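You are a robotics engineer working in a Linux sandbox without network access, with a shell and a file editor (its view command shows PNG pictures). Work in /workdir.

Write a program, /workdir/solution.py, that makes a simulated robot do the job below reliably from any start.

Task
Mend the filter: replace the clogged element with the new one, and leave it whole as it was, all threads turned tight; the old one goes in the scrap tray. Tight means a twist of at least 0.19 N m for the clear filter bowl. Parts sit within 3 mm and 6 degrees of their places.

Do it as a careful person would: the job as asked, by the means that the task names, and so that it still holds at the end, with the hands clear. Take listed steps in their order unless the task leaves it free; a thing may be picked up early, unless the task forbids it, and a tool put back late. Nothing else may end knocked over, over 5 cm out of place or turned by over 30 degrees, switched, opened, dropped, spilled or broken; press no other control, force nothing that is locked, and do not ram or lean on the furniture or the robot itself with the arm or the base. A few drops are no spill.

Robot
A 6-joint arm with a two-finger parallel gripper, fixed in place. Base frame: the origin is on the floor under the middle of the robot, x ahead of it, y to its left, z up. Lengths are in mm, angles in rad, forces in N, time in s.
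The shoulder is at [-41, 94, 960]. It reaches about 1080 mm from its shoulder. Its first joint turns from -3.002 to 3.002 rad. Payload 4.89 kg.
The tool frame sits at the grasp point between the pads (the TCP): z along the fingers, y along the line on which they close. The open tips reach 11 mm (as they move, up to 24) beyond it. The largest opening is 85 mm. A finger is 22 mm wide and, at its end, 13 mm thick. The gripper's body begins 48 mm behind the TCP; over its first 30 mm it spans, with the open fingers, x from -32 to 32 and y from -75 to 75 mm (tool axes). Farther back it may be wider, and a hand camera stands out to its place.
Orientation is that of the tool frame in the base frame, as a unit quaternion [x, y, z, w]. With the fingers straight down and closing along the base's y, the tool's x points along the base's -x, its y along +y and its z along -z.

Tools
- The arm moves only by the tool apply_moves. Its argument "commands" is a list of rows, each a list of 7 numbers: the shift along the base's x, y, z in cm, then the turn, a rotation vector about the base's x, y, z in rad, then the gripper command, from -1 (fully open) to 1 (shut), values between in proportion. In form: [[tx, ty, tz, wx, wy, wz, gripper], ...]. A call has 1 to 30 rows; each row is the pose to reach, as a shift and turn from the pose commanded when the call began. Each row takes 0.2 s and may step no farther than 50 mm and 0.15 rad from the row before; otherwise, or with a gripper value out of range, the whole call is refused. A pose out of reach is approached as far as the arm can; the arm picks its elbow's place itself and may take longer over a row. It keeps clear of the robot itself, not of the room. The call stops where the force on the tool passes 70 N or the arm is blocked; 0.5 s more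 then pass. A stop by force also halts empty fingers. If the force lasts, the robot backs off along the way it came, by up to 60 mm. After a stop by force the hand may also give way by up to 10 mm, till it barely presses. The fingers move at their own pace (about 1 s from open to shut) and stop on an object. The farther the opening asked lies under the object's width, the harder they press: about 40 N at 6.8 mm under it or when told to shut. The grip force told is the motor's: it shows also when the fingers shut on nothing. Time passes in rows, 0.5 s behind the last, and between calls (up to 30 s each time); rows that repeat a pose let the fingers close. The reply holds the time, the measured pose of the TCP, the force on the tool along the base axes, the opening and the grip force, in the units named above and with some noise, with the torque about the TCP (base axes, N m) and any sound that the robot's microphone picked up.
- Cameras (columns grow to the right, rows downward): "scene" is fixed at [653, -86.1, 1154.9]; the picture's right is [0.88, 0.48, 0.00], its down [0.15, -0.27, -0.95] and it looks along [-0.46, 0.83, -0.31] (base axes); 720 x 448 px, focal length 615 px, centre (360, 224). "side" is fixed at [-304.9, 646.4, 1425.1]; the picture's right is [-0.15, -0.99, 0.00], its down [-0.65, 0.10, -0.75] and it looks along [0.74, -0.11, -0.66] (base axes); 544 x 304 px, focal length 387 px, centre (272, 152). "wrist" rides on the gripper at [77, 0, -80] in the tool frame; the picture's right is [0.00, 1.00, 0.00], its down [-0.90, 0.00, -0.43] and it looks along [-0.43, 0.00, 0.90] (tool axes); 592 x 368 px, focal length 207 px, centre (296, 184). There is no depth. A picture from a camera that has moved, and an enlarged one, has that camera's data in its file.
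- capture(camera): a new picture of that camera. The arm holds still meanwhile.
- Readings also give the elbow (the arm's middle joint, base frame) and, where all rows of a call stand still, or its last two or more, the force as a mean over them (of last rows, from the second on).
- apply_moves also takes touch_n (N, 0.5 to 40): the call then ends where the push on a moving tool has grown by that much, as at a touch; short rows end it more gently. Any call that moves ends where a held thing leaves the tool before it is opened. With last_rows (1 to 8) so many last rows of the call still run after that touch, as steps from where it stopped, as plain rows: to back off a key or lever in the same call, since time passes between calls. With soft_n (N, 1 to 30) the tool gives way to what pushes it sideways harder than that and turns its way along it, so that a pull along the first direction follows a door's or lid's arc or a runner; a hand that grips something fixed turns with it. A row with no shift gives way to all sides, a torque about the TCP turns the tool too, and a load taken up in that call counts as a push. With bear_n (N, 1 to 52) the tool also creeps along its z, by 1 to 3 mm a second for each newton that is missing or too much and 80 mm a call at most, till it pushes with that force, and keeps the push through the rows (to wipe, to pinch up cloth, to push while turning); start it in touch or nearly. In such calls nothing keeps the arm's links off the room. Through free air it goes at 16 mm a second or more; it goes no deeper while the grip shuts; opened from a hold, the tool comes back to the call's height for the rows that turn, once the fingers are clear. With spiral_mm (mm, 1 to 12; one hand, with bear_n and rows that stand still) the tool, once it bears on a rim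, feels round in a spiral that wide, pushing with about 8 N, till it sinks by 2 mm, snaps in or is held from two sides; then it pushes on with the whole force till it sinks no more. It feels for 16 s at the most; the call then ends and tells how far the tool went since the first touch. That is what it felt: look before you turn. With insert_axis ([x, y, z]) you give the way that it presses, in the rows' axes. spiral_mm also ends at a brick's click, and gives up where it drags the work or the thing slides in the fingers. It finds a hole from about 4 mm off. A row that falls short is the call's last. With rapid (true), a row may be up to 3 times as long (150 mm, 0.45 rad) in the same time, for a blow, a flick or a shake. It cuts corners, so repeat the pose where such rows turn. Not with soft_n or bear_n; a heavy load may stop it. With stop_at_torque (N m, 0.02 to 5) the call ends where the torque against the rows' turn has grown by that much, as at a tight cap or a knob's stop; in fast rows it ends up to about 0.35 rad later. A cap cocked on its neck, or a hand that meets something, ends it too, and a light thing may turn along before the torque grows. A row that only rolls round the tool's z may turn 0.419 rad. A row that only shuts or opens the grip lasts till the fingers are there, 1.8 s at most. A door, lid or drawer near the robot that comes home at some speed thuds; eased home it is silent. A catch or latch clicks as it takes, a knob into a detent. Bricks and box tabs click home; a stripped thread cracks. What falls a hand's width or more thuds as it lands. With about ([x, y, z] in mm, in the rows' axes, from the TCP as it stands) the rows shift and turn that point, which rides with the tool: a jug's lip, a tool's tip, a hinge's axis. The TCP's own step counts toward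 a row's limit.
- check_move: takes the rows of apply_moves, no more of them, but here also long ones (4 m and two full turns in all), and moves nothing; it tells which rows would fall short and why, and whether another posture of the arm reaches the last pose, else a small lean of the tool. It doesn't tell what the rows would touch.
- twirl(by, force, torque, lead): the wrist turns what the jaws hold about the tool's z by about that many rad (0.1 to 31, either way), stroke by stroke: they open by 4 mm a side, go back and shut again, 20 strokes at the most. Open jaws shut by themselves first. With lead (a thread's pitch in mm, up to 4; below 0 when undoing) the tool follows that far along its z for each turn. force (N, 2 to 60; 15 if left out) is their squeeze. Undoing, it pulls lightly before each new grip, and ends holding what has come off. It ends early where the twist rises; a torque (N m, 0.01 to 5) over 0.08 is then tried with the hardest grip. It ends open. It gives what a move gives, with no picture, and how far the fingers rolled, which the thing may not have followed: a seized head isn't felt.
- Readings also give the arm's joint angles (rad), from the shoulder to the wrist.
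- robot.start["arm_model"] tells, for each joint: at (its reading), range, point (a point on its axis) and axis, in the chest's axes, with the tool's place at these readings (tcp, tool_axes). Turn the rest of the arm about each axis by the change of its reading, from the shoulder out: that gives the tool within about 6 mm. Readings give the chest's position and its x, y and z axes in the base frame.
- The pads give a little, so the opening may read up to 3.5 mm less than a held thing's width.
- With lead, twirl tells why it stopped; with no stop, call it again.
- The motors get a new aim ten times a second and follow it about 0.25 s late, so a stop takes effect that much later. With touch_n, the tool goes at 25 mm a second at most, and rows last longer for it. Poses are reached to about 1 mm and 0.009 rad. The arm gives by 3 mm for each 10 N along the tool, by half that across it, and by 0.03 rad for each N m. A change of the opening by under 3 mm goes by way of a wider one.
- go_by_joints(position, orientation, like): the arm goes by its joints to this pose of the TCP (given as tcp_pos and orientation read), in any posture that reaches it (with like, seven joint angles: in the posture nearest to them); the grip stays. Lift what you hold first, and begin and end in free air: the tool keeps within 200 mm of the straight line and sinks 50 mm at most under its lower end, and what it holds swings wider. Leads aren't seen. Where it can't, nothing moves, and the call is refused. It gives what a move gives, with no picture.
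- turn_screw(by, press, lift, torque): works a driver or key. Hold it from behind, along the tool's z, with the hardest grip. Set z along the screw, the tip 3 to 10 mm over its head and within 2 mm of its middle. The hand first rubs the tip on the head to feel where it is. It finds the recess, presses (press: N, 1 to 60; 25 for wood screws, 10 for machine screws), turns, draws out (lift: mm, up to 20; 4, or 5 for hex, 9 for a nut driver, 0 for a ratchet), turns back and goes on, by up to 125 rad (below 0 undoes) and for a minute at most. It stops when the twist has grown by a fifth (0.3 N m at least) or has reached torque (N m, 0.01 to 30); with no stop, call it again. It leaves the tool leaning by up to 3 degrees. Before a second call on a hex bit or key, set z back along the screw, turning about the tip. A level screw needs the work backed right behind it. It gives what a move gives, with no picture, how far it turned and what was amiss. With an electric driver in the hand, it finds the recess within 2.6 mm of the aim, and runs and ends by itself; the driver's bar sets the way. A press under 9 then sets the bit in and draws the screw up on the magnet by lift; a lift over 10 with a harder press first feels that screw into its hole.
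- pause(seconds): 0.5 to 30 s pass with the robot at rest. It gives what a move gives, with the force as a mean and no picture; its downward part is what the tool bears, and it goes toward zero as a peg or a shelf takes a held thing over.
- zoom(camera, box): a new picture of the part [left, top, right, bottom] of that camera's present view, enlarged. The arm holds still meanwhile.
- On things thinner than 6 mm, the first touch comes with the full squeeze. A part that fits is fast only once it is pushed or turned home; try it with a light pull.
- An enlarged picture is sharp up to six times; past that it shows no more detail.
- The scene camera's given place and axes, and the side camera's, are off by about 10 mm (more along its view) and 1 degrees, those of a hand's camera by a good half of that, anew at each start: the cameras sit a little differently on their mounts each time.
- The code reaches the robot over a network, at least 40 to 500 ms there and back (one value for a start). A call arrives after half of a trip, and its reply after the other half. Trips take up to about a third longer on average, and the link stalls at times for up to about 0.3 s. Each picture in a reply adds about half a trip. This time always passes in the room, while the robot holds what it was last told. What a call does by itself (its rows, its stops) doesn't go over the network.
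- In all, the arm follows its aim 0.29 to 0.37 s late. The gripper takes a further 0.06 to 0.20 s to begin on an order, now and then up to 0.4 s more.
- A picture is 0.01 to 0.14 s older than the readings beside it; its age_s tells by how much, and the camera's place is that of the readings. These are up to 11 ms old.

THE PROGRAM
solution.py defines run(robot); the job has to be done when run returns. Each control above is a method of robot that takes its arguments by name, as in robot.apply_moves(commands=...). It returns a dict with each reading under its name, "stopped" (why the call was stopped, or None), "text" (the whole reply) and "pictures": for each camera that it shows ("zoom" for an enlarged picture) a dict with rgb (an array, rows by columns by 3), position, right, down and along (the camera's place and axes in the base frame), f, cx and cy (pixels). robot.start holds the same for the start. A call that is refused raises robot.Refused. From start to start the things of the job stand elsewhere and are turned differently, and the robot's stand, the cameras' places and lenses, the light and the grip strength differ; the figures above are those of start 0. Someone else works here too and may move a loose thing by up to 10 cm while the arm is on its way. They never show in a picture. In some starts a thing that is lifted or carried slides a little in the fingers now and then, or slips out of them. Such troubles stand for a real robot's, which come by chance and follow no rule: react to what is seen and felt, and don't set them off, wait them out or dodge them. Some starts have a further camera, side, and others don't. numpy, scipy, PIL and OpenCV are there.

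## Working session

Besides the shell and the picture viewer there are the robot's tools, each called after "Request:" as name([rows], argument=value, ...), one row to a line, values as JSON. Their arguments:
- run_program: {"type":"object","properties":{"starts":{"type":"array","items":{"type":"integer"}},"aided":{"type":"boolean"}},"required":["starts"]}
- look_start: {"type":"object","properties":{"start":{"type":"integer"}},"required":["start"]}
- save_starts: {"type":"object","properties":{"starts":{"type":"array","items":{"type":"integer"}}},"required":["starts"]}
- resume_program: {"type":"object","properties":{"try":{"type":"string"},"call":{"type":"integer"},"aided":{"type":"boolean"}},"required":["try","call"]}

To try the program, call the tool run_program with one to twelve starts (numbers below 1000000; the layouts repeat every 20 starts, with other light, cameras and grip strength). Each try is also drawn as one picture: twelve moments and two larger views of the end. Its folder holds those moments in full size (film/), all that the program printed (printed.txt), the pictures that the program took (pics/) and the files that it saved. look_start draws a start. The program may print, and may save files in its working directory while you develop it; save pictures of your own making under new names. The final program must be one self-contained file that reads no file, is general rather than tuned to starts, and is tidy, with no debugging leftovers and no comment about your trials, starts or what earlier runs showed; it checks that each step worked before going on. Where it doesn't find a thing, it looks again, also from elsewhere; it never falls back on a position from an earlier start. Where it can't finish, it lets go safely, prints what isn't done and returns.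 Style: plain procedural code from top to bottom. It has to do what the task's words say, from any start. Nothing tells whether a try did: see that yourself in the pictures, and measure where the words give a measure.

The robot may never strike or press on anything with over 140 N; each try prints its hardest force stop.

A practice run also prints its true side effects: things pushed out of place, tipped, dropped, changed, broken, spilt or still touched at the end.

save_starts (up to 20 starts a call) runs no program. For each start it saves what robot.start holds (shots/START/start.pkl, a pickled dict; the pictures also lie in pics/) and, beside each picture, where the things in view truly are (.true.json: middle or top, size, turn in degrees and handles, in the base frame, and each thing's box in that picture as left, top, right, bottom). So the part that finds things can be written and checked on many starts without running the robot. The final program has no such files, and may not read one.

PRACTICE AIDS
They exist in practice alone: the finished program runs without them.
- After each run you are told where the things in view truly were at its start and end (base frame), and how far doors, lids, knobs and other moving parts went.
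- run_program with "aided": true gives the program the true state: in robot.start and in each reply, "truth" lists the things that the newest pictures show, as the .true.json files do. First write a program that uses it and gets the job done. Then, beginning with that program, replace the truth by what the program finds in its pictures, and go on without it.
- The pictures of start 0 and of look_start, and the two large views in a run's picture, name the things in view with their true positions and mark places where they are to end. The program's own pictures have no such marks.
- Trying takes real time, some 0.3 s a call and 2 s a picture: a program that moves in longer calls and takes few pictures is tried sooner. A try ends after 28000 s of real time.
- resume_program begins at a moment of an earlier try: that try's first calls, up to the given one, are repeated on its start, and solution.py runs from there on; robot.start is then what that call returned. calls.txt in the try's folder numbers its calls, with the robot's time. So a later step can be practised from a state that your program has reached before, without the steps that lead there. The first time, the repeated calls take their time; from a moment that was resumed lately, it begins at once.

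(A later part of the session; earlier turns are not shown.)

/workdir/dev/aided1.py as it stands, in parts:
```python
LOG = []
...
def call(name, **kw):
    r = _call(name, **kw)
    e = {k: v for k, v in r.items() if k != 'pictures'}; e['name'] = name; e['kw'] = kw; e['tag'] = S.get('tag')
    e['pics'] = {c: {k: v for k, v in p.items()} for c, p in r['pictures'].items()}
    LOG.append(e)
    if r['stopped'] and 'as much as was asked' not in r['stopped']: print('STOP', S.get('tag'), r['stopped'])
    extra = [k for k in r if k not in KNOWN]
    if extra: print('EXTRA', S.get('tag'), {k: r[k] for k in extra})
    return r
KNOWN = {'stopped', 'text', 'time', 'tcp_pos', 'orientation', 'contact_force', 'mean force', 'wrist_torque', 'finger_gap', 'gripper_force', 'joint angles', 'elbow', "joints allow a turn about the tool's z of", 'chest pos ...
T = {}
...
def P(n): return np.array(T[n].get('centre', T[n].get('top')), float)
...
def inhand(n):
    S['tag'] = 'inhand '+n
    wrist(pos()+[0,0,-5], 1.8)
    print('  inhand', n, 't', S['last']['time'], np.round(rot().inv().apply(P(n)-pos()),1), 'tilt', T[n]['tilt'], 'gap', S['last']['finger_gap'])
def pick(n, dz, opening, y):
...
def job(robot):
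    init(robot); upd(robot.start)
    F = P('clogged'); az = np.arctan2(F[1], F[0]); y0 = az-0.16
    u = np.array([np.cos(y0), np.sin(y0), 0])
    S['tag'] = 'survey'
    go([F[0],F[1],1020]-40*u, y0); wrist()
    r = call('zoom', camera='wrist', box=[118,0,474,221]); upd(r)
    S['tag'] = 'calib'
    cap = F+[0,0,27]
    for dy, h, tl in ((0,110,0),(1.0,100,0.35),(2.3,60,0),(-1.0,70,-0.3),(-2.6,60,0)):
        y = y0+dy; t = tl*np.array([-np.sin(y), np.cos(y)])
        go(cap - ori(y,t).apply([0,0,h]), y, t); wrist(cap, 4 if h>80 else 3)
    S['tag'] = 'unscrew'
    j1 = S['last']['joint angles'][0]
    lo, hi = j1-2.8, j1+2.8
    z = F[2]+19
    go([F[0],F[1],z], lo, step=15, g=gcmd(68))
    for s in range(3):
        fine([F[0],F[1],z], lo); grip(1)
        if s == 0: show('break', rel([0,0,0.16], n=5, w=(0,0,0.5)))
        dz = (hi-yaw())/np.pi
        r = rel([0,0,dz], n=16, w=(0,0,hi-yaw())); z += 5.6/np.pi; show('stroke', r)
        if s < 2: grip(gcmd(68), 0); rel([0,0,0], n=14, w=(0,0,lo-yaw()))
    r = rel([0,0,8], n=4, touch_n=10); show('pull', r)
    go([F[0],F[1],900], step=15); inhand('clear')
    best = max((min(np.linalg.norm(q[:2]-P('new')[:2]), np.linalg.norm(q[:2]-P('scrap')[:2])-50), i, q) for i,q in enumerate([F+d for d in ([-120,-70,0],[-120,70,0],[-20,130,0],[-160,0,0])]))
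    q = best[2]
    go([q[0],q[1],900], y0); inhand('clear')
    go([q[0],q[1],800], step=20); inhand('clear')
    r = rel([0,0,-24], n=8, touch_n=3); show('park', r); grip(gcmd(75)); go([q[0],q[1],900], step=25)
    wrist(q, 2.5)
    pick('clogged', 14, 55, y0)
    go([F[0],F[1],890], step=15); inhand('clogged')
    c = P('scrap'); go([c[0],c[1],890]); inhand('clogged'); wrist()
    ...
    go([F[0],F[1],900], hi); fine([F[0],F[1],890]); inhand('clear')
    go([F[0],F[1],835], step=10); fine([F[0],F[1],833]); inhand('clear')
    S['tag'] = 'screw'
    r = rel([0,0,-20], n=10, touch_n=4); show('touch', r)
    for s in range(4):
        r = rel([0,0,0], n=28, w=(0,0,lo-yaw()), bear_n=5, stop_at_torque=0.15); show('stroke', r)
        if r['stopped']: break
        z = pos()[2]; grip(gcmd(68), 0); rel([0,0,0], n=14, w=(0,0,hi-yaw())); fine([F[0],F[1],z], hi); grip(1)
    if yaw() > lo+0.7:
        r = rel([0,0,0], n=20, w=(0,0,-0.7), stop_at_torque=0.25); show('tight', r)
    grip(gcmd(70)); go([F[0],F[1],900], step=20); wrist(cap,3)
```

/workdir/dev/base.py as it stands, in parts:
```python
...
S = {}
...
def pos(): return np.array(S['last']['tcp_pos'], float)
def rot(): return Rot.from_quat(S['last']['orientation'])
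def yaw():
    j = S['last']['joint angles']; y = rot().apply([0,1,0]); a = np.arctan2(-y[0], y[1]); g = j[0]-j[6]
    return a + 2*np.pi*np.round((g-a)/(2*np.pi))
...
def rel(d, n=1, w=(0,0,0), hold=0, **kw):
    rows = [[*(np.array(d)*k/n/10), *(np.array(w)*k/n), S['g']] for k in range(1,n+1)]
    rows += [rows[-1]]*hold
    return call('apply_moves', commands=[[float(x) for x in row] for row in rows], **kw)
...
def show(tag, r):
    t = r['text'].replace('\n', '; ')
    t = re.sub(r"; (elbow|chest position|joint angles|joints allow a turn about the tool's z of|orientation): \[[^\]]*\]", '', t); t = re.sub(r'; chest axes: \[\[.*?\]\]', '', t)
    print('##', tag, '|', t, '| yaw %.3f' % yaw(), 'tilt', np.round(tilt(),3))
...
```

Request:
run_program(starts=[1,2,3,4], aided=true)

```text
start 1: the program crashed; ended at 8 s after 6 calls; force stops 0; side effects: none; picture: runs/010_start1/film.png
truly, at the start (base frame, mm): new element middle [312.0, 749.0, 767.0], turned -28.0 degrees; clear filter bowl middle [440.0, 735.0, 804.0], turned 0.0 degrees; clogged element middle [440.0, 735.0, 799.0], turned 0.0 degrees; scrap tray top [625.0, 675.0, 744.0], turned 0.0 degrees
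truly, at the end (base frame, mm): new element middle [312.0, 749.0, 767.0], turned -28.0 degrees; clear filter bowl middle [440.0, 735.0, 804.0], turned 0.0 degrees; clogged element middle [440.0, 735.0, 799.0], turned 0.0 degrees; scrap tray top [625.0, 675.0, 744.0], turned 0.0 degrees; scrap tray middle [625.0, 675.0, 755.0], turned 0.0 degrees
EXTRA survey {'taken': ''}
EXTRA survey {'1.66 times; it has an f, cx and cy of its own': ''}
EXTRA calib {'4.00 times; it has an f, cx and cy of its own': ''}
EXTRA calib {'out of reach, approached as far as the arm can': 'row 9 (row 9: joint 3 at its end (1 is at the shoulder); short by 4.0 mm and 0.087 rad)'}
Traceback (most recent call last):
  File "solution.py", line 107, in run
    try: job(robot)
         ~~~^^^^^^^
  File "solution.py", line 120, in job
    go(cap - ori(y,t).apply([0,0,h]), y, t); wrist(cap, 4 if h>80 else 3)
    ~~^^^^^^^^^^^^^^^^^^^^^^^^^^^^^^^^^^^^^
  File "solution.py", line 31, in go
    if 'out of reach' in r['text']: raise RuntimeError(r['text'])
                                    ^^^^^^^^^^^^^^^^^^^^^^^^^^^^^
RuntimeError: time: 7.5
tcp_pos: [429.8, 761.0, 922.9]
orientation: [0.737, -0.662, 0.12, 0.072]
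contact_force: [0.3, -0.6, 0.6]
wrist_torque: [0.01, -0.04, -0.02]
finger_gap: 85.5
gripper_force: 0.0
joint angles: [1.019, 1.276, 0.0, 0.061, 1.148, 1.78, -0.639]
elbow: [265.9, 352.7, 1084.5]
out of reach, approached as far as the arm can: row 9 (row 9: joint 3 at its end (1 is at the shoulder); short by 4.0 mm and 0.087 rad)
joints allow a turn about the tool's z of: [3.665, -2.269]
chest position: [-0.0, -0.1, 960.0]
chest axes: [[1.0, 0.0, 0.0], [0.0, 1.0, 0.0], [0.0, 0.0, 1.0]]

start 2: the program ran to its end; ended at 230 s after 147 calls; force stops 0; side effects: none; picture: runs/010_start2/film.png
truly, at the start (base frame, mm): new element middle [497.0, 410.0, 767.0], turned -103.0 degrees; clear filter bowl middle [440.0, 535.0, 804.0], turned 0.0 degrees; clogged element middle [440.0, 535.0, 799.0], turned 0.0 degrees; scrap tray top [625.0, 475.0, 744.0], turned 0.0 degrees; scrap tray middle [625.0, 475.0, 755.0], turned 0.0 degrees
truly, at the end (base frame, mm): new element middle [440.0, 535.0, 799.0], turned -103.0 degrees; clear filter bowl middle [440.0, 535.0, 804.0], turned 70.0 degrees; clogged element middle [625.0, 473.0, 771.0], turned -1.0 degrees; scrap tray top [625.0, 475.0, 744.0], turned 0.0 degrees; scrap tray middle [625.0, 475.0, 755.0], turned 0.0 degrees
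.80 times; it has an f, cx and cy of its own': ''}
  inhand clear t 163.5 [-0.1  0.1 14.3] tilt 0 gap 50.8
EXTRA inhand clear {'1.80 times; it has an f, cx and cy of its own': ''}
  inhand clear t 166.0 [-0.6  0.1 14.3] tilt 1 gap 50.4
EXTRA inhand clear {'1.80 times; it has an f, cx and cy of its own': ''}
  inhand clear t 176.9 [-1.   0.2 14.5] tilt 0 gap 50.4
EXTRA inhand clear {'1.80 times; it has an f, cx and cy of its own': ''}
  inhand clear t 183.7 [-0.6  0.4 14.2] tilt 0 gap 50.4
EXTRA screw {'stopped in row 6': "the force on the tool changed by as much as was asked; the commanded pose now lies on the row's line, as far along as the tool got"}
## touch | time: 186.2; tcp_pos: [440.4, 535.1, 823.9]; contact_force: [0.9, 0.0, 0.3]; wrist_torque: [-0.1, -0.02, 0.0]; finger_gap: 50.4; gripper_force: 41.0; stopped in row 6: the force on the tool changed by as much as was asked; the commanded pose now lies on the row's line, as far along as the tool got | yaw 3.546 tilt [0.003 0.005]
## stroke | time: 192.7; tcp_pos: [440.3, 535.4, 822.1]; contact_force: [0.0, 0.1, 3.6]; wrist_torque: [-0.08, 0.0, 0.05]; finger_gap: 50.4; gripper_force: 40.8 | yaw -2.058 tilt [-0.     0.004]
## stroke | time: 210.6; tcp_pos: [440.3, 535.3, 821.3]; contact_force: [-0.9, -0.3, 5.2]; wrist_torque: [-0.01, 0.0, 0.06]; finger_gap: 50.2; gripper_force: 41.5 | yaw -2.052 tilt [0.004 0.005]
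STOP screw stopped in row 23: the torque grew by the amount asked; the commanded pose is now the measured one
EXTRA screw {'stopped in row 23': 'the torque grew by the amount asked; the commanded pose is now the measured one'}
## stroke | time: 224.5; tcp_pos: [439.9, 535.1, 820.2]; contact_force: [-1.4, 0.4, 0.7]; wrist_torque: [0.01, 0.01, -0.25]; finger_gap: 50.8; gripper_force: 42.2; stopped in row 23: the torque grew by the amount asked; the commanded pose is now the measured one | yaw -0.728 tilt [0.003 0.001]
STOP screw stopped in row 3: the torque grew by the amount asked; the commanded pose is now the measured one
EXTRA screw {'stopped in row 3': 'the torque grew by the amount asked; the commanded pose is now the measured one'}
## tight | time: 226.0; tcp_pos: [439.9, 535.1, 820.1]; contact_force: [0.5, 0.0, 0.7]; wrist_torque: [-0.02, 0.01, -0.25]; finger_gap: 50.8; gripper_force: 42.0; stopped in row 3: the torque grew by the amount asked; the commanded pose is now the measured one | yaw -0.786 tilt [ 0.002 -0.001]
EXTRA screw {'3.01 times; it has an f, cx and cy of its own': ''}

start 3: the program ran to its end; ended at 258 s after 151 calls; force stops 0; side effects: none; picture: runs/010_start3/film.png
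truly, at the start (base frame, mm): new element middle [388.0, 620.0, 767.0], turned 97.0 degrees; clear filter bowl middle [540.0, 535.0, 804.0], turned 0.0 degrees; clogged element middle [540.0, 535.0, 799.0], turned 0.0 degrees; scrap tray top [725.0, 475.0, 744.0], turned 0.0 degrees; orange suction cup middle [50.0, 565.0, 762.0], turned -90.0 degrees
truly, at the end (base frame, mm): new element middle [540.0, 535.0, 799.0], turned 97.0 degrees; clear filter bowl middle [540.0, 535.0, 804.0], turned 74.0 degrees; clogged element middle [725.0, 475.0, 771.0], turned 0.0 degrees; scrap tray top [725.0, 475.0, 744.0], turned 0.0 degrees; scrap tray middle [725.0, 475.0, 755.0], turned 0.0 degrees
mes; it has an f, cx and cy of its own': ''}
  inhand clear t 181.3 [ 0.   0.4 14.9] tilt 0 gap 50.7
EXTRA inhand clear {'1.80 times; it has an f, cx and cy of its own': ''}
  inhand clear t 184.1 [-0.7 -0.1 13.8] tilt 0 gap 50.7
EXTRA inhand clear {'1.80 times; it has an f, cx and cy of its own': ''}
  inhand clear t 196.2 [-0.7  0.2 14.5] tilt 1 gap 50.7
EXTRA inhand clear {'1.80 times; it has an f, cx and cy of its own': ''}
  inhand clear t 203.8 [-0.  -0.2 15.1] tilt 1 gap 50.7
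EXTRA screw {'stopped in row 7': "the force on the tool changed by as much as was asked; the commanded pose now lies on the row's line, as far along as the tool got"}
## touch | time: 206.5; tcp_pos: [540.2, 535.0, 824.2]; contact_force: [0.7, 0.5, 0.5]; wrist_torque: [-0.01, -0.02, -0.04]; finger_gap: 50.7; gripper_force: 28.2; stopped in row 7: the force on the tool changed by as much as was asked; the commanded pose now lies on the row's line, as far along as the tool got | yaw 3.449 tilt [0.004 0.001]
## stroke | time: 213.2; tcp_pos: [540.4, 535.0, 822.5]; contact_force: [-0.7, 3.5, 4.5]; wrist_torque: [-0.04, 0.01, 0.04]; finger_gap: 50.7; gripper_force: 28.0 | yaw -2.144 tilt [0.004 0.002]
## stroke | time: 233.3; tcp_pos: [540.1, 535.1, 821.1]; contact_force: [-0.8, -0.1, 4.7]; wrist_torque: [-0.04, 0.02, 0.08]; finger_gap: 50.5; gripper_force: 28.6 | yaw -2.147 tilt [ 0.006 -0.003]
STOP screw stopped in row 24: the torque grew by the amount asked; the commanded pose is now the measured one
EXTRA screw {'stopped in row 24': 'the torque grew by the amount asked; the commanded pose is now the measured one'}
## stroke | time: 251.7; tcp_pos: [539.9, 535.0, 820.1]; contact_force: [-0.6, 0.4, 0.5]; wrist_torque: [0.01, -0.05, -0.23]; finger_gap: 49.9; gripper_force: 28.6; stopped in row 24: the torque grew by the amount asked; the commanded pose is now the measured one | yaw -0.832 tilt [0.001 0.002]
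STOP screw stopped in row 4: the torque grew by the amount asked; the commanded pose is now the measured one
EXTRA screw {'stopped in row 4': 'the torque grew by the amount asked; the commanded pose is now the measured one'}
## tight | time: 253.3; tcp_pos: [540.0, 535.0, 820.1]; contact_force: [0.2, 0.1, 0.1]; wrist_torque: [-0.06, -0.01, -0.24]; finger_gap: 49.9; gripper_force: 28.9; stopped in row 4: the torque grew by the amount asked; the commanded pose is now the measured one | yaw -0.883 tilt [0.001 0.002]
EXTRA screw {'2.99 times; it has an f, cx and cy of its own': ''}

start 4: the program crashed; ended at 86 s after 42 calls; force stops 0; side effects: vf bowl is still touched; picture: runs/010_start4/film.png
truly, at the start (base frame, mm): new element middle [214.0, 594.0, 767.0], turned 174.0 degrees; clear filter bowl middle [390.0, 735.0, 804.0], turned 0.0 degrees; clogged element middle [390.0, 735.0, 799.0], turned 0.0 degrees; scrap tray top [575.0, 675.0, 744.0], turned 0.0 degrees
truly, at the end (base frame, mm): new element middle [214.0, 594.0, 767.0], turned 174.0 degrees; clear filter bowl middle [371.0, 853.0, 885.0], turned 95.0 degrees; clogged element middle [390.0, 735.0, 799.0], turned 0.0 degrees; scrap tray top [575.0, 675.0, 744.0], turned 0.0 degrees; scrap tray middle [575.0, 675.0, 755.0], turned 0.0 degrees
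 an f, cx and cy of its own': ''}
## break | time: 37.9; tcp_pos: [389.8, 735.2, 818.4]; contact_force: [0.3, -0.1, 0.0]; wrist_torque: [0.0, 0.03, -0.03]; finger_gap: 50.6; gripper_force: 38.8 | yaw -1.323 tilt [ 0.001 -0.006]
## stroke | time: 42.3; tcp_pos: [390.1, 735.1, 820.0]; contact_force: [0.9, 0.4, 0.1]; wrist_torque: [-0.01, -0.02, -0.04]; finger_gap: 50.6; gripper_force: 39.2 | yaw 3.786 tilt [-0.003 -0.003]
## stroke | time: 59.1; tcp_pos: [390.1, 735.3, 822.0]; contact_force: [2.1, 0.9, 0.4]; wrist_torque: [0.02, 0.03, -0.04]; finger_gap: 50.8; gripper_force: 38.5 | yaw 3.786 tilt [ 0.003 -0.003]
## stroke | time: 76.4; tcp_pos: [390.6, 735.4, 823.8]; contact_force: [0.9, 0.5, -0.2]; wrist_torque: [0.01, 0.01, -0.02]; finger_gap: 51.0; gripper_force: 39.1 | yaw 3.783 tilt [-0.001  0.004]
## pull | time: 78.2; tcp_pos: [390.7, 735.4, 831.8]; contact_force: [0.4, -0.1, 0.1]; wrist_torque: [-0.01, 0.0, 0.02]; finger_gap: 51.0; gripper_force: 39.3 | yaw 3.781 tilt [-0.001  0.004]
EXTRA inhand clear {'1.80 times; it has an f, cx and cy of its own': ''}
  inhand clear t 80.3 [-0.5  0.2 14.7] tilt 0 gap 51.0
EXTRA inhand clear {'out of reach, approached as far as the arm can': 'row 20 (row 20: joint 3 at its end (1 is at the shoulder); short by 7.0 mm and 0.122 rad)'}
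Traceback (most recent call last):
  File "solution.py", line 107, in run
    try: job(robot)
         ~~~^^^^^^^
  File "solution.py", line 136, in job
    go([q[0],q[1],900], y0); inhand('clear')
    ~~^^^^^^^^^^^^^^^^^^^^^
  File "solution.py", line 31, in go
    if 'out of reach' in r['text']: raise RuntimeError(r['text'])
                                    ^^^^^^^^^^^^^^^^^^^^^^^^^^^^^
RuntimeError: time: 86.0
tcp_pos: [370.7, 851.8, 899.0]
orientation: [-0.56, 0.828, 0.001, 0.002]
contact_force: [-0.1, 0.3, -0.8]
wrist_torque: [-0.02, -0.01, 0.03]
finger_gap: 51.0
gripper_force: 38.8
joint angles: [1.073, 1.312, 0.0, 0.073, 1.388, 1.571, -0.117]
elbow: [249.2, 363.4, 1068.8]
out of reach, approached as far as the arm can: row 20 (row 20: joint 3 at its end (1 is at the shoulder); short by 7.0 mm and 0.122 rad)
joints allow a turn about the tool's z of: [3.142, -2.793]
chest position: [-0.1, 0.0, 960.0]
chest axes: [[1.0, 0.0, 0.0], [0.0, 1.0, 0.0], [0.0, 0.0, 1.0]]
```

```bash
cd /workdir; for d in $(ls -d runs/* | tail -4); do echo $d; ls $d | tr '\n' ' '; grep -v '^##' $d/printed.txt | cut -c1-250; done;  grep '^##' $d/printed.txt | cut -c1-330
```

```text
runs/010_start1
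calls.txt film film.png log.pkl pics printed.txt solution.py EXTRA survey {'taken': ''}
EXTRA survey {'1.66 times; it has an f, cx and cy of its own': ''}
EXTRA calib {'4.00 times; it has an f, cx and cy of its own': ''}
EXTRA calib {'out of reach, approached as far as the arm can': 'row 9 (row 9: joint 3 at its end (1 is at the shoulder); short by 4.0 mm and 0.087 rad)'}
Traceback (most recent call last):
  File "solution.py", line 107, in run
    try: job(robot)
         ~~~^^^^^^^
  File "solution.py", line 120, in job
    go(cap - ori(y,t).apply([0,0,h]), y, t); wrist(cap, 4 if h>80 else 3)
    ~~^^^^^^^^^^^^^^^^^^^^^^^^^^^^^^^^^^^^^
  File "solution.py", line 31, in go
    if 'out of reach' in r['text']: raise RuntimeError(r['text'])
                                    ^^^^^^^^^^^^^^^^^^^^^^^^^^^^^
RuntimeError: time: 7.5
tcp_pos: [429.8, 761.0, 922.9]
orientation: [0.737, -0.662, 0.12, 0.072]
contact_force: [0.3, -0.6, 0.6]
wrist_torque: [0.01, -0.04, -0.02]
finger_gap: 85.5
gripper_force: 0.0
joint angles: [1.019, 1.276, 0.0, 0.061, 1.148, 1.78, -0.639]
elbow: [265.9, 352.7, 1084.5]
out of reach, approached as far as the arm can: row 9 (row 9: joint 3 at its end (1 is at the shoulder); short by 4.0 mm and 0.087 rad)
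joints allow a turn about the tool's z of: [3.665, -2.269]
chest position: [-0.0, -0.1, 960.0]
chest axes: [[1.0, 0.0, 0.0], [0.0, 1.0, 0.0], [0.0, 0.0, 1.0]]
runs/010_start2
calls.txt film film.png log.pkl pics printed.txt solution.py EXTRA survey {'taken': ''}
EXTRA survey {'1.66 times; it has an f, cx and cy of its own': ''}
EXTRA calib {'4.00 times; it has an f, cx and cy of its own': ''}
EXTRA calib {'4.00 times; it has an f, cx and cy of its own': ''}
EXTRA calib {'2.99 times; it has an f, cx and cy of its own': ''}
EXTRA calib {'2.99 times; it has an f, cx and cy of its own': ''}
EXTRA calib {'2.99 times; it has an f, cx and cy of its own': ''}
EXTRA inhand clear {'1.80 times; it has an f, cx and cy of its own': ''}
  inhand clear t 72.8 [-0.3  0.4 14.2] tilt 1 gap 50.6
EXTRA inhand clear {'1.80 times; it has an f, cx and cy of its own': ''}
  inhand clear t 79.4 [ 0.3  0.1 13.8] tilt 0 gap 50.6
EXTRA inhand clear {'1.80 times; it has an f, cx and cy of its own': ''}
  inhand clear t 81.7 [ 0.7 -0.  13.6] tilt 0 gap 50.6
EXTRA inhand clear {'stopped in row 7': "the force on the tool changed by as much as was asked; the commanded pose now lies on the row's line, as far along as the tool got"}
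EXTRA inhand clear {'2.50 times; it has an f, cx and cy of its own': ''}
EXTRA pick clogged {'2.50 times; it has an f, cx and cy of its own': ''}
EXTRA pick clogged {'2.50 times; it has an f, cx and cy of its own': ''}
EXTRA pick clogged {'2.49 times; it has an f, cx and cy of its own': ''}
EXTRA inhand clogged {'1.80 times; it has an f, cx and cy of its own': ''}
  inhand clogged t 101.9 [ 0.1 -0.4 14. ] tilt 0 gap 31.5
EXTRA inhand clogged {'1.80 times; it has an f, cx and cy of its own': ''}
  inhand clogged t 104.4 [-0.3  0.3 13.9] tilt 0 gap 31.5
EXTRA inhand clogged {'1.80 times; it has an f, cx and cy of its own': ''}
  inhand clogged t 107.6 [-0.2  0.1 14.5] tilt 0 gap 31.5
EXTRA inhand clogged {'taken': ''}
EXTRA inhand clogged {'1.80 times; it has an f, cx and cy of its own': ''}
  inhand clogged t 110.3 [-0.  -0.1 13.7] tilt 0 gap 31.5
EXTRA inhand clogged {'stopped in row 7': "the force on the tool changed by as much as was asked; the commanded pose now lies on the row's line, as far along as the tool got"}
EXTRA inhand clogged {'taken': ''}
EXTRA pick new {'2.50 times; it has an f, cx and cy of its own': ''}
EXTRA pick new {'2.50 times; it has an f, cx and cy of its own': ''}
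EXTRA pick new {'2.50 times; it has an f, cx and cy of its own': ''}
EXTRA inhand new {'1.80 times; it has an f, cx and cy of its own': ''}
  inhand new t 131.6 [ 0.4  0.1 13.5] tilt 0 gap 32.3
EXTRA inhand new {'1.80 times; it has an f, cx and cy of its own': ''}
  inhand new t 134.1 [ 0.4 -0.4 13.3] tilt 1 gap 32.3
EXTRA inhand new {'1.80 times; it has an f, cx and cy of its own': ''}
  inhand new t 136.2 [ 0.7 -0.3 13.4] tilt 1 gap 32.3
EXTRA inhand new {'1.80 times; it has an f, cx and cy of its own': ''}
  inhand new t 142.4 [ 0.2  0.2 13.8] tilt 1 gap 32.3
EXTRA inhand new {'stopped in row 14': "the force on the tool changed by as much as was asked; the commanded pose now lies on the row's line, as far along as the tool got"}
EXTRA inhand new {'2.99 times; it has an f, cx and cy of its own': ''}
EXTRA pick clear {'2.50 times; it has an f, cx and cy of its own': ''}
EXTRA pick clear {'2.50 times; it has an f, cx and cy of its own': ''}
EXTRA pick clear {'2.50 times; it has an f, cx and cy of its own': ''}
EXTRA inhand clear {'1.80 times; it has an f, cx and cy of its own': ''}
  inhand clear t 163.5 [-0.1  0.1 14.3] tilt 0 gap 50.8
EXTRA inhand clear {'1.80 times; it has an f, cx and cy of its own': ''}
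  inhand clear t 166.0 [-0.6  0.1 14.3] tilt 1 gap 50.4
EXTRA inhand clear {'1.80 times; it has an f, cx and cy of its own': ''}
  inhand clear t 176.9 [-1.   0.2 14.5] tilt 0 gap 50.4
EXTRA inhand clear {'1.80 times; it has an f, cx and cy of its own': ''}
  inhand clear t 183.7 [-0.6  0.4 14.2] tilt 0 gap 50.4
EXTRA screw {'stopped in row 6': "the force on the tool changed by as much as was asked; the commanded pose now lies on the row's line, as far along as the tool got"}
STOP screw stopped in row 23: the torque grew by the amount asked; the commanded pose is now the measured one
EXTRA screw {'stopped in row 23': 'the torque grew by the amount asked; the commanded pose is now the measured one'}
STOP screw stopped in row 3: the torque grew by the amount asked; the commanded pose is now the measured one
EXTRA screw {'stopped in row 3': 'the torque grew by the amount asked; the commanded pose is now the measured one'}
EXTRA screw {'3.01 times; it has an f, cx and cy of its own': ''}
runs/010_start3
calls.txt film film.png log.pkl pics printed.txt solution.py EXTRA survey {'taken': ''}
EXTRA survey {'1.66 times; it has an f, cx and cy of its own': ''}
EXTRA calib {'4.00 times; it has an f, cx and cy of its own': ''}
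EXTRA calib {'4.00 times; it has an f, cx and cy of its own': ''}
EXTRA calib {'2.99 times; it has an f, cx and cy of its own': ''}
EXTRA calib {'2.99 times; it has an f, cx and cy of its own': ''}
EXTRA calib {'2.99 times; it has an f, cx and cy of its own': ''}
EXTRA inhand clear {'1.80 times; it has an f, cx and cy of its own': ''}
  inhand clear t 79.7 [ 0.4 -0.2 13.7] tilt 0 gap 50.9
EXTRA inhand clear {'1.80 times; it has an f, cx and cy of its own': ''}
  inhand clear t 86.7 [ 0.2  0.5 13.3] tilt 0 gap 50.9
EXTRA inhand clear {'1.80 times; it has an f, cx and cy of its own': ''}
  inhand clear t 89.5 [ 0.3 -0.3 12.9] tilt 0 gap 50.9
EXTRA inhand clear {'stopped in row 7': "the force on the tool changed by as much as was asked; the commanded pose now lies on the row's line, as far along as the tool got"}
EXTRA inhand clear {'2.49 times; it has an f, cx and cy of its own': ''}
EXTRA pick clogged {'2.50 times; it has an f, cx and cy of its own': ''}
EXTRA pick clogged {'2.49 times; it has an f, cx and cy of its own': ''}
EXTRA pick clogged {'2.50 times; it has an f, cx and cy of its own': ''}
EXTRA inhand clogged {'1.80 times; it has an f, cx and cy of its own': ''}
  inhand clogged t 112.1 [-0.1  0.7 14. ] tilt 0 gap 32.3
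EXTRA inhand clogged {'1.80 times; it has an f, cx and cy of its own': ''}
  inhand clogged t 114.8 [-0.  -0.  13.9] tilt 0 gap 32.3
EXTRA inhand clogged {'1.80 times; it has an f, cx and cy of its own': ''}
  inhand clogged t 117.5 [-0.1 -0.7 13.7] tilt 0 gap 32.3
EXTRA inhand clogged {'taken': ''}
EXTRA inhand clogged {'1.80 times; it has an f, cx and cy of its own': ''}
  inhand clogged t 120.6 [ 0.1  0.2 13.5] tilt 0 gap 32.3
EXTRA inhand clogged {'stopped in row 8': "the force on the tool changed by as much as was asked; the commanded pose now lies on the row's line, as far along as the tool got"}
EXTRA inhand clogged {'taken': ''}
EXTRA pick new {'2.49 times; it has an f, cx and cy of its own': ''}
EXTRA pick new {'2.50 times; it has an f, cx and cy of its own': ''}
EXTRA pick new {'2.50 times; it has an f, cx and cy of its own': ''}
EXTRA inhand new {'1.80 times; it has an f, cx and cy of its own': ''}
  inhand new t 144.7 [-0.   0.7 14.5] tilt 0 gap 32.2
EXTRA inhand new {'1.80 times; it has an f, cx and cy of its own': ''}
  inhand new t 147.6 [-0.4  0.2 13.7] tilt 0 gap 32.2
EXTRA inhand new {'1.80 times; it has an f, cx and cy of its own': ''}
  inhand new t 150.2 [ 0.1  0.1 14.6] tilt 0 gap 32.2
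EXTRA inhand new {'1.80 times; it has an f, cx and cy of its own': ''}
  inhand new t 157.3 [ 0.1 -0.1 14.5] tilt 0 gap 32.2
EXTRA inhand new {'stopped in row 14': "the force on the tool changed by as much as was asked; the commanded pose now lies on the row's line, as far along as the tool got"}
EXTRA inhand new {'2.99 times; it has an f, cx and cy of its own': ''}
EXTRA pick clear {'2.50 times; it has an f, cx and cy of its own': ''}
EXTRA pick clear {'2.50 times; it has an f, cx and cy of its own': ''}
EXTRA pick clear {'2.50 times; it has an f, cx and cy of its own': ''}
EXTRA inhand clear {'1.80 times; it has an f, cx and cy of its own': ''}
  inhand clear t 181.3 [ 0.   0.4 14.9] tilt 0 gap 50.7
EXTRA inhand clear {'1.80 times; it has an f, cx and cy of its own': ''}
  inhand clear t 184.1 [-0.7 -0.1 13.8] tilt 0 gap 50.7
EXTRA inhand clear {'1.80 times; it has an f, cx and cy of its own': ''}
  inhand clear t 196.2 [-0.7  0.2 14.5] tilt 1 gap 50.7
EXTRA inhand clear {'1.80 times; it has an f, cx and cy of its own': ''}
  inhand clear t 203.8 [-0.  -0.2 15.1] tilt 1 gap 50.7
EXTRA screw {'stopped in row 7': "the force on the tool changed by as much as was asked; the commanded pose now lies on the row's line, as far along as the tool got"}
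STOP screw stopped in row 24: the torque grew by the amount asked; the commanded pose is now the measured one
EXTRA screw {'stopped in row 24': 'the torque grew by the amount asked; the commanded pose is now the measured one'}
STOP screw stopped in row 4: the torque grew by the amount asked; the commanded pose is now the measured one
EXTRA screw {'stopped in row 4': 'the torque grew by the amount asked; the commanded pose is now the measured one'}
EXTRA screw {'2.99 times; it has an f, cx and cy of its own': ''}
runs/010_start4
calls.txt film film.png log.pkl pics printed.txt solution.py EXTRA survey {'taken': ''}
EXTRA survey {'1.66 times; it has an f, cx and cy of its own': ''}
EXTRA calib {'4.00 times; it has an f, cx and cy of its own': ''}
EXTRA calib {'4.00 times; it has an f, cx and cy of its own': ''}
EXTRA calib {'2.99 times; it has an f, cx and cy of its own': ''}
EXTRA calib {'2.99 times; it has an f, cx and cy of its own': ''}
EXTRA calib {'3.01 times; it has an f, cx and cy of its own': ''}
EXTRA inhand clear {'1.80 times; it has an f, cx and cy of its own': ''}
  inhand clear t 80.3 [-0.5  0.2 14.7] tilt 0 gap 51.0
EXTRA inhand clear {'out of reach, approached as far as the arm can': 'row 20 (row 20: joint 3 at its end (1 is at the shoulder); short by 7.0 mm and 0.122 rad)'}
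Traceback (most recent call last):
  File "solution.py", line 107, in run
    try: job(robot)
         ~~~^^^^^^^
  File "solution.py", line 136, in job
    go([q[0],q[1],900], y0); inhand('clear')
    ~~^^^^^^^^^^^^^^^^^^^^^
  File "solution.py", line 31, in go
    if 'out of reach' in r['text']: raise RuntimeError(r['text'])
                                    ^^^^^^^^^^^^^^^^^^^^^^^^^^^^^
RuntimeError: time: 86.0
tcp_pos: [370.7, 851.8, 899.0]
orientation: [-0.56, 0.828, 0.001, 0.002]
contact_force: [-0.1, 0.3, -0.8]
wrist_torque: [-0.02, -0.01, 0.03]
finger_gap: 51.0
gripper_force: 38.8
joint angles: [1.073, 1.312, 0.0, 0.073, 1.388, 1.571, -0.117]
elbow: [249.2, 363.4, 1068.8]
out of reach, approached as far as the arm can: row 20 (row 20: joint 3 at its end (1 is at the shoulder); short by 7.0 mm and 0.122 rad)
joints allow a turn about the tool's z of: [3.142, -2.793]
chest position: [-0.1, 0.0, 960.0]
chest axes: [[1.0, 0.0, 0.0], [0.0, 1.0, 0.0], [0.0, 0.0, 1.0]]
## break | time: 37.9; tcp_pos: [389.8, 735.2, 818.4]; contact_force: [0.3, -0.1, 0.0]; wrist_torque: [0.0, 0.03, -0.03]; finger_gap: 50.6; gripper_force: 38.8 | yaw -1.323 tilt [ 0.001 -0.006]
## stroke | time: 42.3; tcp_pos: [390.1, 735.1, 820.0]; contact_force: [0.9, 0.4, 0.1]; wrist_torque: [-0.01, -0.02, -0.04]; finger_gap: 50.6; gripper_force: 39.2 | yaw 3.786 tilt [-0.003 -0.003]
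## stroke | time: 59.1; tcp_pos: [390.1, 735.3, 822.0]; contact_force: [2.1, 0.9, 0.4]; wrist_torque: [0.02, 0.03, -0.04]; finger_gap: 50.8; gripper_force: 38.5 | yaw 3.786 tilt [ 0.003 -0.003]
## stroke | time: 76.4; tcp_pos: [390.6, 735.4, 823.8]; contact_force: [0.9, 0.5, -0.2]; wrist_torque: [0.01, 0.01, -0.02]; finger_gap: 51.0; gripper_force: 39.1 | yaw 3.783 tilt [-0.001  0.004]
## pull | time: 78.2; tcp_pos: [390.7, 735.4, 831.8]; contact_force: [0.4, -0.1, 0.1]; wrist_torque: [-0.01, 0.0, 0.02]; finger_gap: 51.0; gripper_force: 39.3 | yaw 3.781 tilt [-0.001  0.004]
```

```bash
cd /workdir; python3 - <<'E'
s = open('dev/aided1.py').read()
s = s.replace("    if r['stopped'] and 'as much as was asked' not in r['stopped']: print('STOP', S.get('tag'), r['stopped'])\n", "    if r['stopped'] and 'asked' not in r['stopped']: print('STOP', S.get('tag'), r['stopped'][:100])\n")
s = s.replace("if k not in KNOWN]", "if k not in KNOWN and not re.match(r'taken|.*times; it has|stopped in row', k)]")
s = s.replace("    print('  inhand', n,", "    d = rot().inv().apply(P(n)-pos())\n    if np.linalg.norm(d-[0,0,14]) > 1.8 or T[n]['tilt'] > 1: print('  inhand', n,")
s = s.replace("900", "885").replace("890","885")
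s = s.replace("t = tl*np.array([-np.sin(y), np.cos(y)])", "t = -tl*np.array([-np.sin(y0), np.cos(y0)])").replace("(-1.0,70,-0.3)", "(-1.0,70,0.3)")
s = s.replace("[-120,-70,0],[-120,70,0],[-20,130,0],[-160,0,0]", "[-120,-70,0],[-130,50,0],[0,-115,0],[-170,-20,0]")
s = s.replace("""    if yaw() > lo+0.7:
        r = rel([0,0,0], n=20, w=(0,0,-0.7), stop_at_torque=0.25); show('tight', r)
""", """    tq = []
    for k in range(12):
        tq.append(rel([0,0,0], w=(0,0,-0.06))['wrist_torque'][2])
        if tq[-1] > 0.5: break
    print('tight', tq, S['last']['gripper_force'])
""")
s = "def show(tag, r): LOG[-1]['show'] = tag\n" + s
s = s.replace("S['tag'] = 'survey'", "S['tag'] = 'survey'")
open('dev/aided1.py','w').write(s)
E
cat dev/base.py dev/aided1.py > solution.py
```

```text
(no output)
```

Request:
run_program(starts=[1,4,5,6,7,8,9,10,11,13,15,19], aided=true)

```text
start 1: the program ran to its end; ended at 219 s after 155 calls; force stops 0; side effects: none; picture: runs/011_start1/film.png
truly, at the start (base frame, mm): new element middle [312.0, 749.0, 767.0], turned -28.0 degrees; clear filter bowl middle [440.0, 735.0, 804.0], turned 0.0 degrees; clogged element middle [440.0, 735.0, 799.0], turned 0.0 degrees; scrap tray top [625.0, 675.0, 744.0], turned 0.0 degrees
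truly, at the end (base frame, mm): new element middle [440.0, 735.0, 799.0], turned -27.0 degrees; clear filter bowl middle [440.0, 735.0, 804.0], turned 63.0 degrees; clogged element middle [623.0, 674.0, 771.0], turned 0.0 degrees; scrap tray top [625.0, 675.0, 744.0], turned 0.0 degrees; scrap tray middle [625.0, 675.0, 755.0], turned 0.0 degrees
tight [0.28, 0.32, 0.34, 0.35, 0.85] 29.0

start 4: the program ran to its end; ended at 262 s after 153 calls; force stops 0; side effects: none; picture: runs/011_start4/film.png
truly, at the start (base frame, mm): new element middle [214.0, 594.0, 767.0], turned 174.0 degrees; clear filter bowl middle [390.0, 735.0, 804.0], turned 0.0 degrees; clogged element middle [390.0, 735.0, 799.0], turned 0.0 degrees; scrap tray top [575.0, 675.0, 744.0], turned 0.0 degrees
truly, at the end (base frame, mm): new element middle [390.0, 735.0, 799.0], turned 174.0 degrees; clear filter bowl middle [390.0, 735.0, 804.0], turned 61.0 degrees; clogged element middle [573.0, 675.0, 771.0], turned 1.0 degrees; scrap tray top [575.0, 675.0, 744.0], turned 0.0 degrees; scrap tray middle [575.0, 675.0, 755.0], turned 0.0 degrees
tight [0.31, 0.28, 0.38, 0.34, 1.04] 39.8

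start 5: the program ran to its end; ended at 206 s after 147 calls; force stops 0; side effects: none; picture: runs/011_start5/film.png
truly, at the start (base frame, mm): new element middle [430.0, 602.0, 767.0], turned 115.0 degrees; clear filter bowl middle [540.0, 585.0, 804.0], turned 0.0 degrees; clogged element middle [540.0, 585.0, 799.0], turned 0.0 degrees; scrap tray top [454.0, 459.0, 744.0], turned -3.0 degrees; scrap tray middle [454.0, 459.0, 755.0], turned -3.0 degrees
truly, at the end (base frame, mm): new element middle [540.0, 585.0, 799.0], turned 115.0 degrees; clear filter bowl middle [540.0, 585.0, 804.0], turned 54.0 degrees; clogged element middle [455.0, 459.0, 771.0], turned 0.0 degrees; scrap tray top [454.0, 459.0, 744.0], turned -3.0 degrees; scrap tray middle [454.0, 459.0, 755.0], turned -3.0 degrees
  inhand clear t 70.8 [ 1.1  0.1 17.3] tilt 0 gap 49.7
  inhand clear t 72.7 [ 0.7  0.1 16.8] tilt 0 gap 49.7
  inhand clear t 150.4 [ 0.9  0.6 19.8] tilt 0 gap 50.1
  inhand clear t 156.1 [ 0.8  0.6 20.2] tilt 0 gap 50.1
tight [0.27, 0.3, 0.37, 0.36, 0.72] 31.2

start 6: the program ran to its end; ended at 247 s after 149 calls; force stops 0; side effects: none; picture: runs/011_start6/film.png
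truly, at the start (base frame, mm): new element middle [488.0, 463.0, 767.0], turned 5.0 degrees; clear filter bowl middle [490.0, 585.0, 804.0], turned 0.0 degrees; clogged element middle [490.0, 585.0, 799.0], turned 0.0 degrees; scrap tray top [675.0, 525.0, 744.0], turned 0.0 degrees; orange suction cup middle [0.0, 615.0, 762.0], turned -90.0 degrees; thick washer middle [-23.0, 552.0, 759.0], turned 0.0 degrees; wooden parts board middle [-75.0, 585.0, 749.0], turned 0.0 degrees
truly, at the end (base frame, mm): new element middle [490.0, 585.0, 799.0], turned 5.0 degrees; clear filter bowl middle [490.0, 585.0, 804.0], turned 62.0 degrees; clogged element middle [676.0, 524.0, 771.0], turned 0.0 degrees; scrap tray top [675.0, 525.0, 744.0], turned 0.0 degrees; scrap tray middle [675.0, 525.0, 755.0], turned 0.0 degrees
tight [0.25, 0.33, 0.33, 0.4, 0.83] 34.5

start 7: the program ran to its end; ended at 225 s after 158 calls; force stops 0; side effects: none; picture: runs/011_start7/film.png
truly, at the start (base frame, mm): new element middle [364.0, 657.0, 767.0], turned 163.0 degrees; clear filter bowl middle [340.0, 535.0, 804.0], turned 0.0 degrees; clogged element middle [340.0, 535.0, 799.0], turned 0.0 degrees; scrap tray top [525.0, 475.0, 744.0], turned 0.0 degrees; scrap tray middle [525.0, 475.0, 755.0], turned 0.0 degrees
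truly, at the end (base frame, mm): new element middle [340.0, 535.0, 799.0], turned 163.0 degrees; clear filter bowl middle [340.0, 535.0, 804.0], turned 62.0 degrees; clogged element middle [523.0, 475.0, 771.0], turned 2.0 degrees; scrap tray top [525.0, 475.0, 744.0], turned 0.0 degrees; scrap tray middle [525.0, 475.0, 755.0], turned 0.0 degrees
MOVED clear at height 836.0 [170. 515. 772.] [225. 503. 772.] {'name': 'clear filter bowl', 'centre': [225.0, 503.0, 772.0], 'size': [56.0, 56.0, 64.0], 'yaw': 82.0, 'tilt': 0, 'foot_top_z': [740.0, 804.0]}
tight [0.29, 0.3, 0.34, 0.35, 0.51] 26.4

start 8: the program ran to its end; ended at 265 s after 152 calls; force stops 0; side effects: none; picture: runs/011_start8/film.png
truly, at the start (base frame, mm): new element middle [353.0, 556.0, 767.0], turned 158.0 degrees; clear filter bowl middle [540.0, 585.0, 804.0], turned 0.0 degrees; clogged element middle [540.0, 585.0, 799.0], turned 0.0 degrees; scrap tray top [725.0, 525.0, 744.0], turned 0.0 degrees
truly, at the end (base frame, mm): new element middle [539.0, 585.0, 799.0], turned 158.0 degrees; clear filter bowl middle [540.0, 585.0, 804.0], turned 45.0 degrees; clogged element middle [723.0, 524.0, 771.0], turned 0.0 degrees; scrap tray top [725.0, 525.0, 744.0], turned 0.0 degrees; scrap tray middle [725.0, 525.0, 755.0], turned 0.0 degrees
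MOVED clear at height 836.0 [540. 468. 772.] [486. 451. 772.] {'name': 'clear filter bowl', 'centre': [486.0, 451.0, 772.0], 'size': [56.0, 56.0, 64.0], 'yaw': 79.0, 'tilt': 0, 'foot_top_z': [740.0, 804.0]}
tight [0.25, 0.27, 0.35, 0.32, 0.45, 0.77] 32.4

start 9: the program ran to its end; ended at 214 s after 152 calls; force stops 0; side effects: none; picture: runs/011_start9/film.png
truly, at the start (base frame, mm): new element middle [436.0, 496.0, 767.0], turned 137.0 degrees; clear filter bowl middle [390.0, 635.0, 804.0], turned 0.0 degrees; clogged element middle [390.0, 635.0, 799.0], turned 0.0 degrees; scrap tray top [575.0, 575.0, 744.0], turned 0.0 degrees; scrap tray middle [575.0, 575.0, 755.0], turned 0.0 degrees
truly, at the end (base frame, mm): new element middle [390.0, 635.0, 799.0], turned 137.0 degrees; clear filter bowl middle [390.0, 635.0, 804.0], turned 62.0 degrees; clogged element middle [574.0, 574.0, 771.0], turned 1.0 degrees; scrap tray top [575.0, 575.0, 744.0], turned 0.0 degrees; scrap tray middle [575.0, 575.0, 755.0], turned 0.0 degrees
tight [0.28, 0.29, 0.36, 0.34, 0.66] 27.5

start 10: the program ran to its end; ended at 226 s after 152 calls; force stops 0; side effects: none; picture: runs/011_start10/film.png
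truly, at the start (base frame, mm): new element middle [459.0, 451.0, 767.0], turned 123.0 degrees; clear filter bowl middle [490.0, 535.0, 804.0], turned 0.0 degrees; clogged element middle [490.0, 535.0, 799.0], turned 0.0 degrees; scrap tray top [675.0, 475.0, 744.0], turned 0.0 degrees; orange suction cup middle [0.0, 565.0, 762.0], turned -90.0 degrees; thick washer middle [-23.0, 502.0, 759.0], turned 0.0 degrees; wooden parts board middle [-75.0, 535.0, 749.0], turned 0.0 degrees; gripper flange middle [-290.0, 505.0, 777.0], turned 0.0 degrees
truly, at the end (base frame, mm): new element middle [490.0, 535.0, 799.0], turned 123.0 degrees; clear filter bowl middle [490.0, 535.0, 804.0], turned 58.0 degrees; clogged element middle [676.0, 477.0, 771.0], turned 0.0 degrees; scrap tray top [675.0, 475.0, 744.0], turned 0.0 degrees; scrap tray middle [675.0, 475.0, 755.0], turned 0.0 degrees
tight [0.29, 0.29, 0.4, 0.36, 0.62] 34.5

start 11: the program ran to its end; ended at 218 s after 156 calls; force stops 0; side effects: none; picture: runs/011_start11/film.png
truly, at the start (base frame, mm): new element middle [372.0, 715.0, 767.0], turned -43.0 degrees; clear filter bowl middle [490.0, 635.0, 804.0], turned 0.0 degrees; clogged element middle [490.0, 635.0, 799.0], turned 0.0 degrees; scrap tray top [675.0, 575.0, 744.0], turned 0.0 degrees; thick washer middle [-23.0, 602.0, 759.0], turned 0.0 degrees; orange suction cup middle [0.0, 665.0, 762.0], turned -90.0 degrees; wooden parts board middle [-75.0, 635.0, 749.0], turned 0.0 degrees
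truly, at the end (base frame, mm): new element middle [490.0, 635.0, 799.0], turned -36.0 degrees; clear filter bowl middle [490.0, 635.0, 804.0], turned 59.0 degrees; clogged element middle [674.0, 572.0, 771.0], turned 0.0 degrees; scrap tray top [675.0, 575.0, 744.0], turned 0.0 degrees; scrap tray middle [675.0, 575.0, 755.0], turned 0.0 degrees
  inhand clear t 74.3 [ 0.5 -0.  17.5] tilt 0 gap 49.8
  inhand clear t 76.3 [ 0.3  0.2 17.9] tilt 1 gap 49.8
tight [0.24, 0.29, 0.33, 0.32, 0.44, 0.48, 0.26, 0.42, 0.78] 24.0

start 13: the program ran to its end; ended at 224 s after 153 calls; force stops 0; side effects: none; picture: runs/011_start13/film.png
truly, at the start (base frame, mm): new element middle [717.0, 569.0, 767.0], turned -9.0 degrees; clear filter bowl middle [540.0, 535.0, 804.0], turned 0.0 degrees; clogged element middle [540.0, 535.0, 799.0], turned 0.0 degrees; scrap tray top [725.0, 475.0, 744.0], turned 0.0 degrees; orange suction cup middle [50.0, 565.0, 762.0], turned -90.0 degrees; thick washer middle [27.0, 502.0, 759.0], turned 0.0 degrees
truly, at the end (base frame, mm): new element middle [540.0, 535.0, 799.0], turned -10.0 degrees; clear filter bowl middle [540.0, 535.0, 804.0], turned 62.0 degrees; clogged element middle [724.0, 475.0, 771.0], turned 0.0 degrees; scrap tray top [725.0, 475.0, 744.0], turned 0.0 degrees; scrap tray middle [725.0, 475.0, 755.0], turned 0.0 degrees
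tight [0.26, 0.32, 0.32, 0.35, 0.9] 34.8

start 15: the program ran to its end; ended at 197 s after 148 calls; force stops 0; side effects: none; picture: runs/011_start15/film.png
truly, at the start (base frame, mm): new element middle [459.0, 650.0, 767.0], turned 49.0 degrees; clear filter bowl middle [540.0, 585.0, 804.0], turned 0.0 degrees; clogged element middle [540.0, 585.0, 799.0], turned 0.0 degrees; scrap tray top [494.0, 488.0, 744.0], turned -11.0 degrees; thick washer middle [27.0, 552.0, 759.0], turned 0.0 degrees; orange suction cup middle [50.0, 615.0, 762.0], turned -90.0 degrees; wooden parts board middle [-25.0, 585.0, 749.0], turned 0.0 degrees; scrap tray middle [494.0, 488.0, 755.0], turned -11.0 degrees
truly, at the end (base frame, mm): new element middle [540.0, 584.0, 799.0], turned 52.0 degrees; clear filter bowl middle [540.0, 585.0, 804.0], turned 30.0 degrees; clogged element middle [494.0, 491.0, 771.0], turned 0.0 degrees; scrap tray top [494.0, 488.0, 744.0], turned -11.0 degrees; scrap tray middle [494.0, 488.0, 755.0], turned -11.0 degrees
tight [0.21, 0.3, 0.39, 0.36, 0.69] 35.5

start 19: the program crashed; ended at 111 s after 81 calls; force stops 0; side effects: none; picture: runs/011_start19/film.png
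truly, at the start (base frame, mm): new element middle [534.0, 763.0, 767.0], turned -73.0 degrees; clear filter bowl middle [490.0, 635.0, 804.0], turned 0.0 degrees; clogged element middle [490.0, 635.0, 799.0], turned 0.0 degrees; scrap tray top [391.0, 552.0, 744.0], turned -179.0 degrees; thick washer middle [-23.0, 602.0, 759.0], turned 0.0 degrees; wooden parts board middle [-75.0, 635.0, 749.0], turned 0.0 degrees; orange suction cup middle [0.0, 665.0, 762.0], turned -90.0 degrees; gripper flange middle [-290.0, 605.0, 777.0], turned 0.0 degrees
truly, at the end (base frame, mm): new element middle [505.0, 837.0, 767.0], turned -77.0 degrees; clear filter bowl middle [361.0, 685.0, 772.0], turned 77.0 degrees; clogged element middle [392.0, 552.0, 771.0], turned 0.0 degrees; scrap tray top [391.0, 552.0, 744.0], turned -179.0 degrees; scrap tray middle [391.0, 552.0, 755.0], turned -179.0 degrees
  inhand clear t 75.1 [-1.2 -0.3 20.5] tilt 0 gap 49.9
  inhand clear t 76.9 [-1.6  0.2 20.3] tilt 0 gap 49.9
MOVED new at height 831.0 [534. 763. 767.] [505. 837. 767.] {'name': 'new element', 'centre': [505.0, 837.0, 767.0], 'size': [33.0, 33.0, 54.0], 'yaw': -77.0, 'tilt': 0, 'foot_top_z': [740.0, 794.0]}
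EXTRA pick new {'out of reach, approached as far as the arm can': 'row 1 (row 1: joint 3 at its end (1 is at the shoulder); short by 18.0 mm and 0.0 rad)'}
Traceback (most recent call last):
  File "solution.py", line 109, in run
    try: job(robot)
         ~~~^^^^^^^
  File "solution.py", line 148, in job
    pick('new', 14, 60, y0)
    ~~~~^^^^^^^^^^^^^^^^^^^
  File "solution.py", line 105, in pick
    go([c[0], c[1], 885])
    ~~^^^^^^^^^^^^^^^^^^^
  File "solution.py", line 31, in go
    if 'out of reach' in r['text']: raise RuntimeError(r['text'])
                                    ^^^^^^^^^^^^^^^^^^^^^^^^^^^^^
RuntimeError: time: 111.0
tcp_pos: [524.1, 784.7, 885.3]
orientation: [-0.368, 0.93, 0.003, 0.003]
contact_force: [0.8, -1.2, 0.6]
wrist_torque: [-0.01, -0.01, -0.01]
finger_gap: 60.3
gripper_force: 0.0
joint angles: [0.888, 1.337, 0.0, 0.061, 1.405, 1.567, 0.134]
elbow: [315.9, 324.4, 1059.1]
out of reach, approached as far as the arm can: row 1 (row 1: joint 3 at its end (1 is at the shoulder); short by 18.0 mm and 0.0 rad)
joints allow a turn about the tool's z of: [2.793, -3.142]
chest position: [-0.0, 0.0, 959.8]
chest axes: [[1.0, 0.0, 0.0], [0.0, 1.0, 0.0], [0.0, 0.0, 1.0]]
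```

```bash
cd /workdir; cat > dev/logs.py <<'E'
import pickle, glob, numpy as np, cv2
from PIL import Image, ImageDraw
def load(d): return pickle.load(open(d+'/log.pkl','rb'))
def pics(L, tag=None):
    for e in L[1:]:
        if e['pics'] and (tag is None or (e['tag'] or '').startswith(tag)):
            yield e, list(e['pics'].values())[0]
def mont(ims, out, cols, scale=1.0, labels=None):
    ims = [Image.fromarray(np.ascontiguousarray(i)) for i in ims]
    ims = [i.resize((int(i.width*scale), int(i.height*scale)), Image.LANCZOS) for i in ims]
    w = max(i.width for i in ims); h = max(i.height for i in ims)
    W = Image.new('RGB', (w*cols, h*((len(ims)+cols-1)//cols))); d = ImageDraw.Draw(W)
    for k,i in enumerate(ims):
        W.paste(i, ((k%cols)*w, (k//cols)*h))
        if labels: d.text(((k%cols)*w+3, (k//cols)*h+3), str(labels[k]), fill=(255,255,0))
    W.save(out)
E
python3 - <<'E'
import sys; sys.path.insert(0,'dev')
from logs import *
ds = sorted(glob.glob('runs/011_*'))
ims=[]; lab=[]; im2=[]
for d in ds:
    L = load(d)
    ims.append(next(pics(L,'survey'))[1]['rgb']); lab.append(d)
    if len(im2) < 40: im2 += [p['rgb'][:,110:480] for e,p in pics(L,'calib')]
mont(ims,'pics/m.png',3,0.85,lab); mont(im2,'pics/m2.png',8,0.5)
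E
```

```text
(no output)
```

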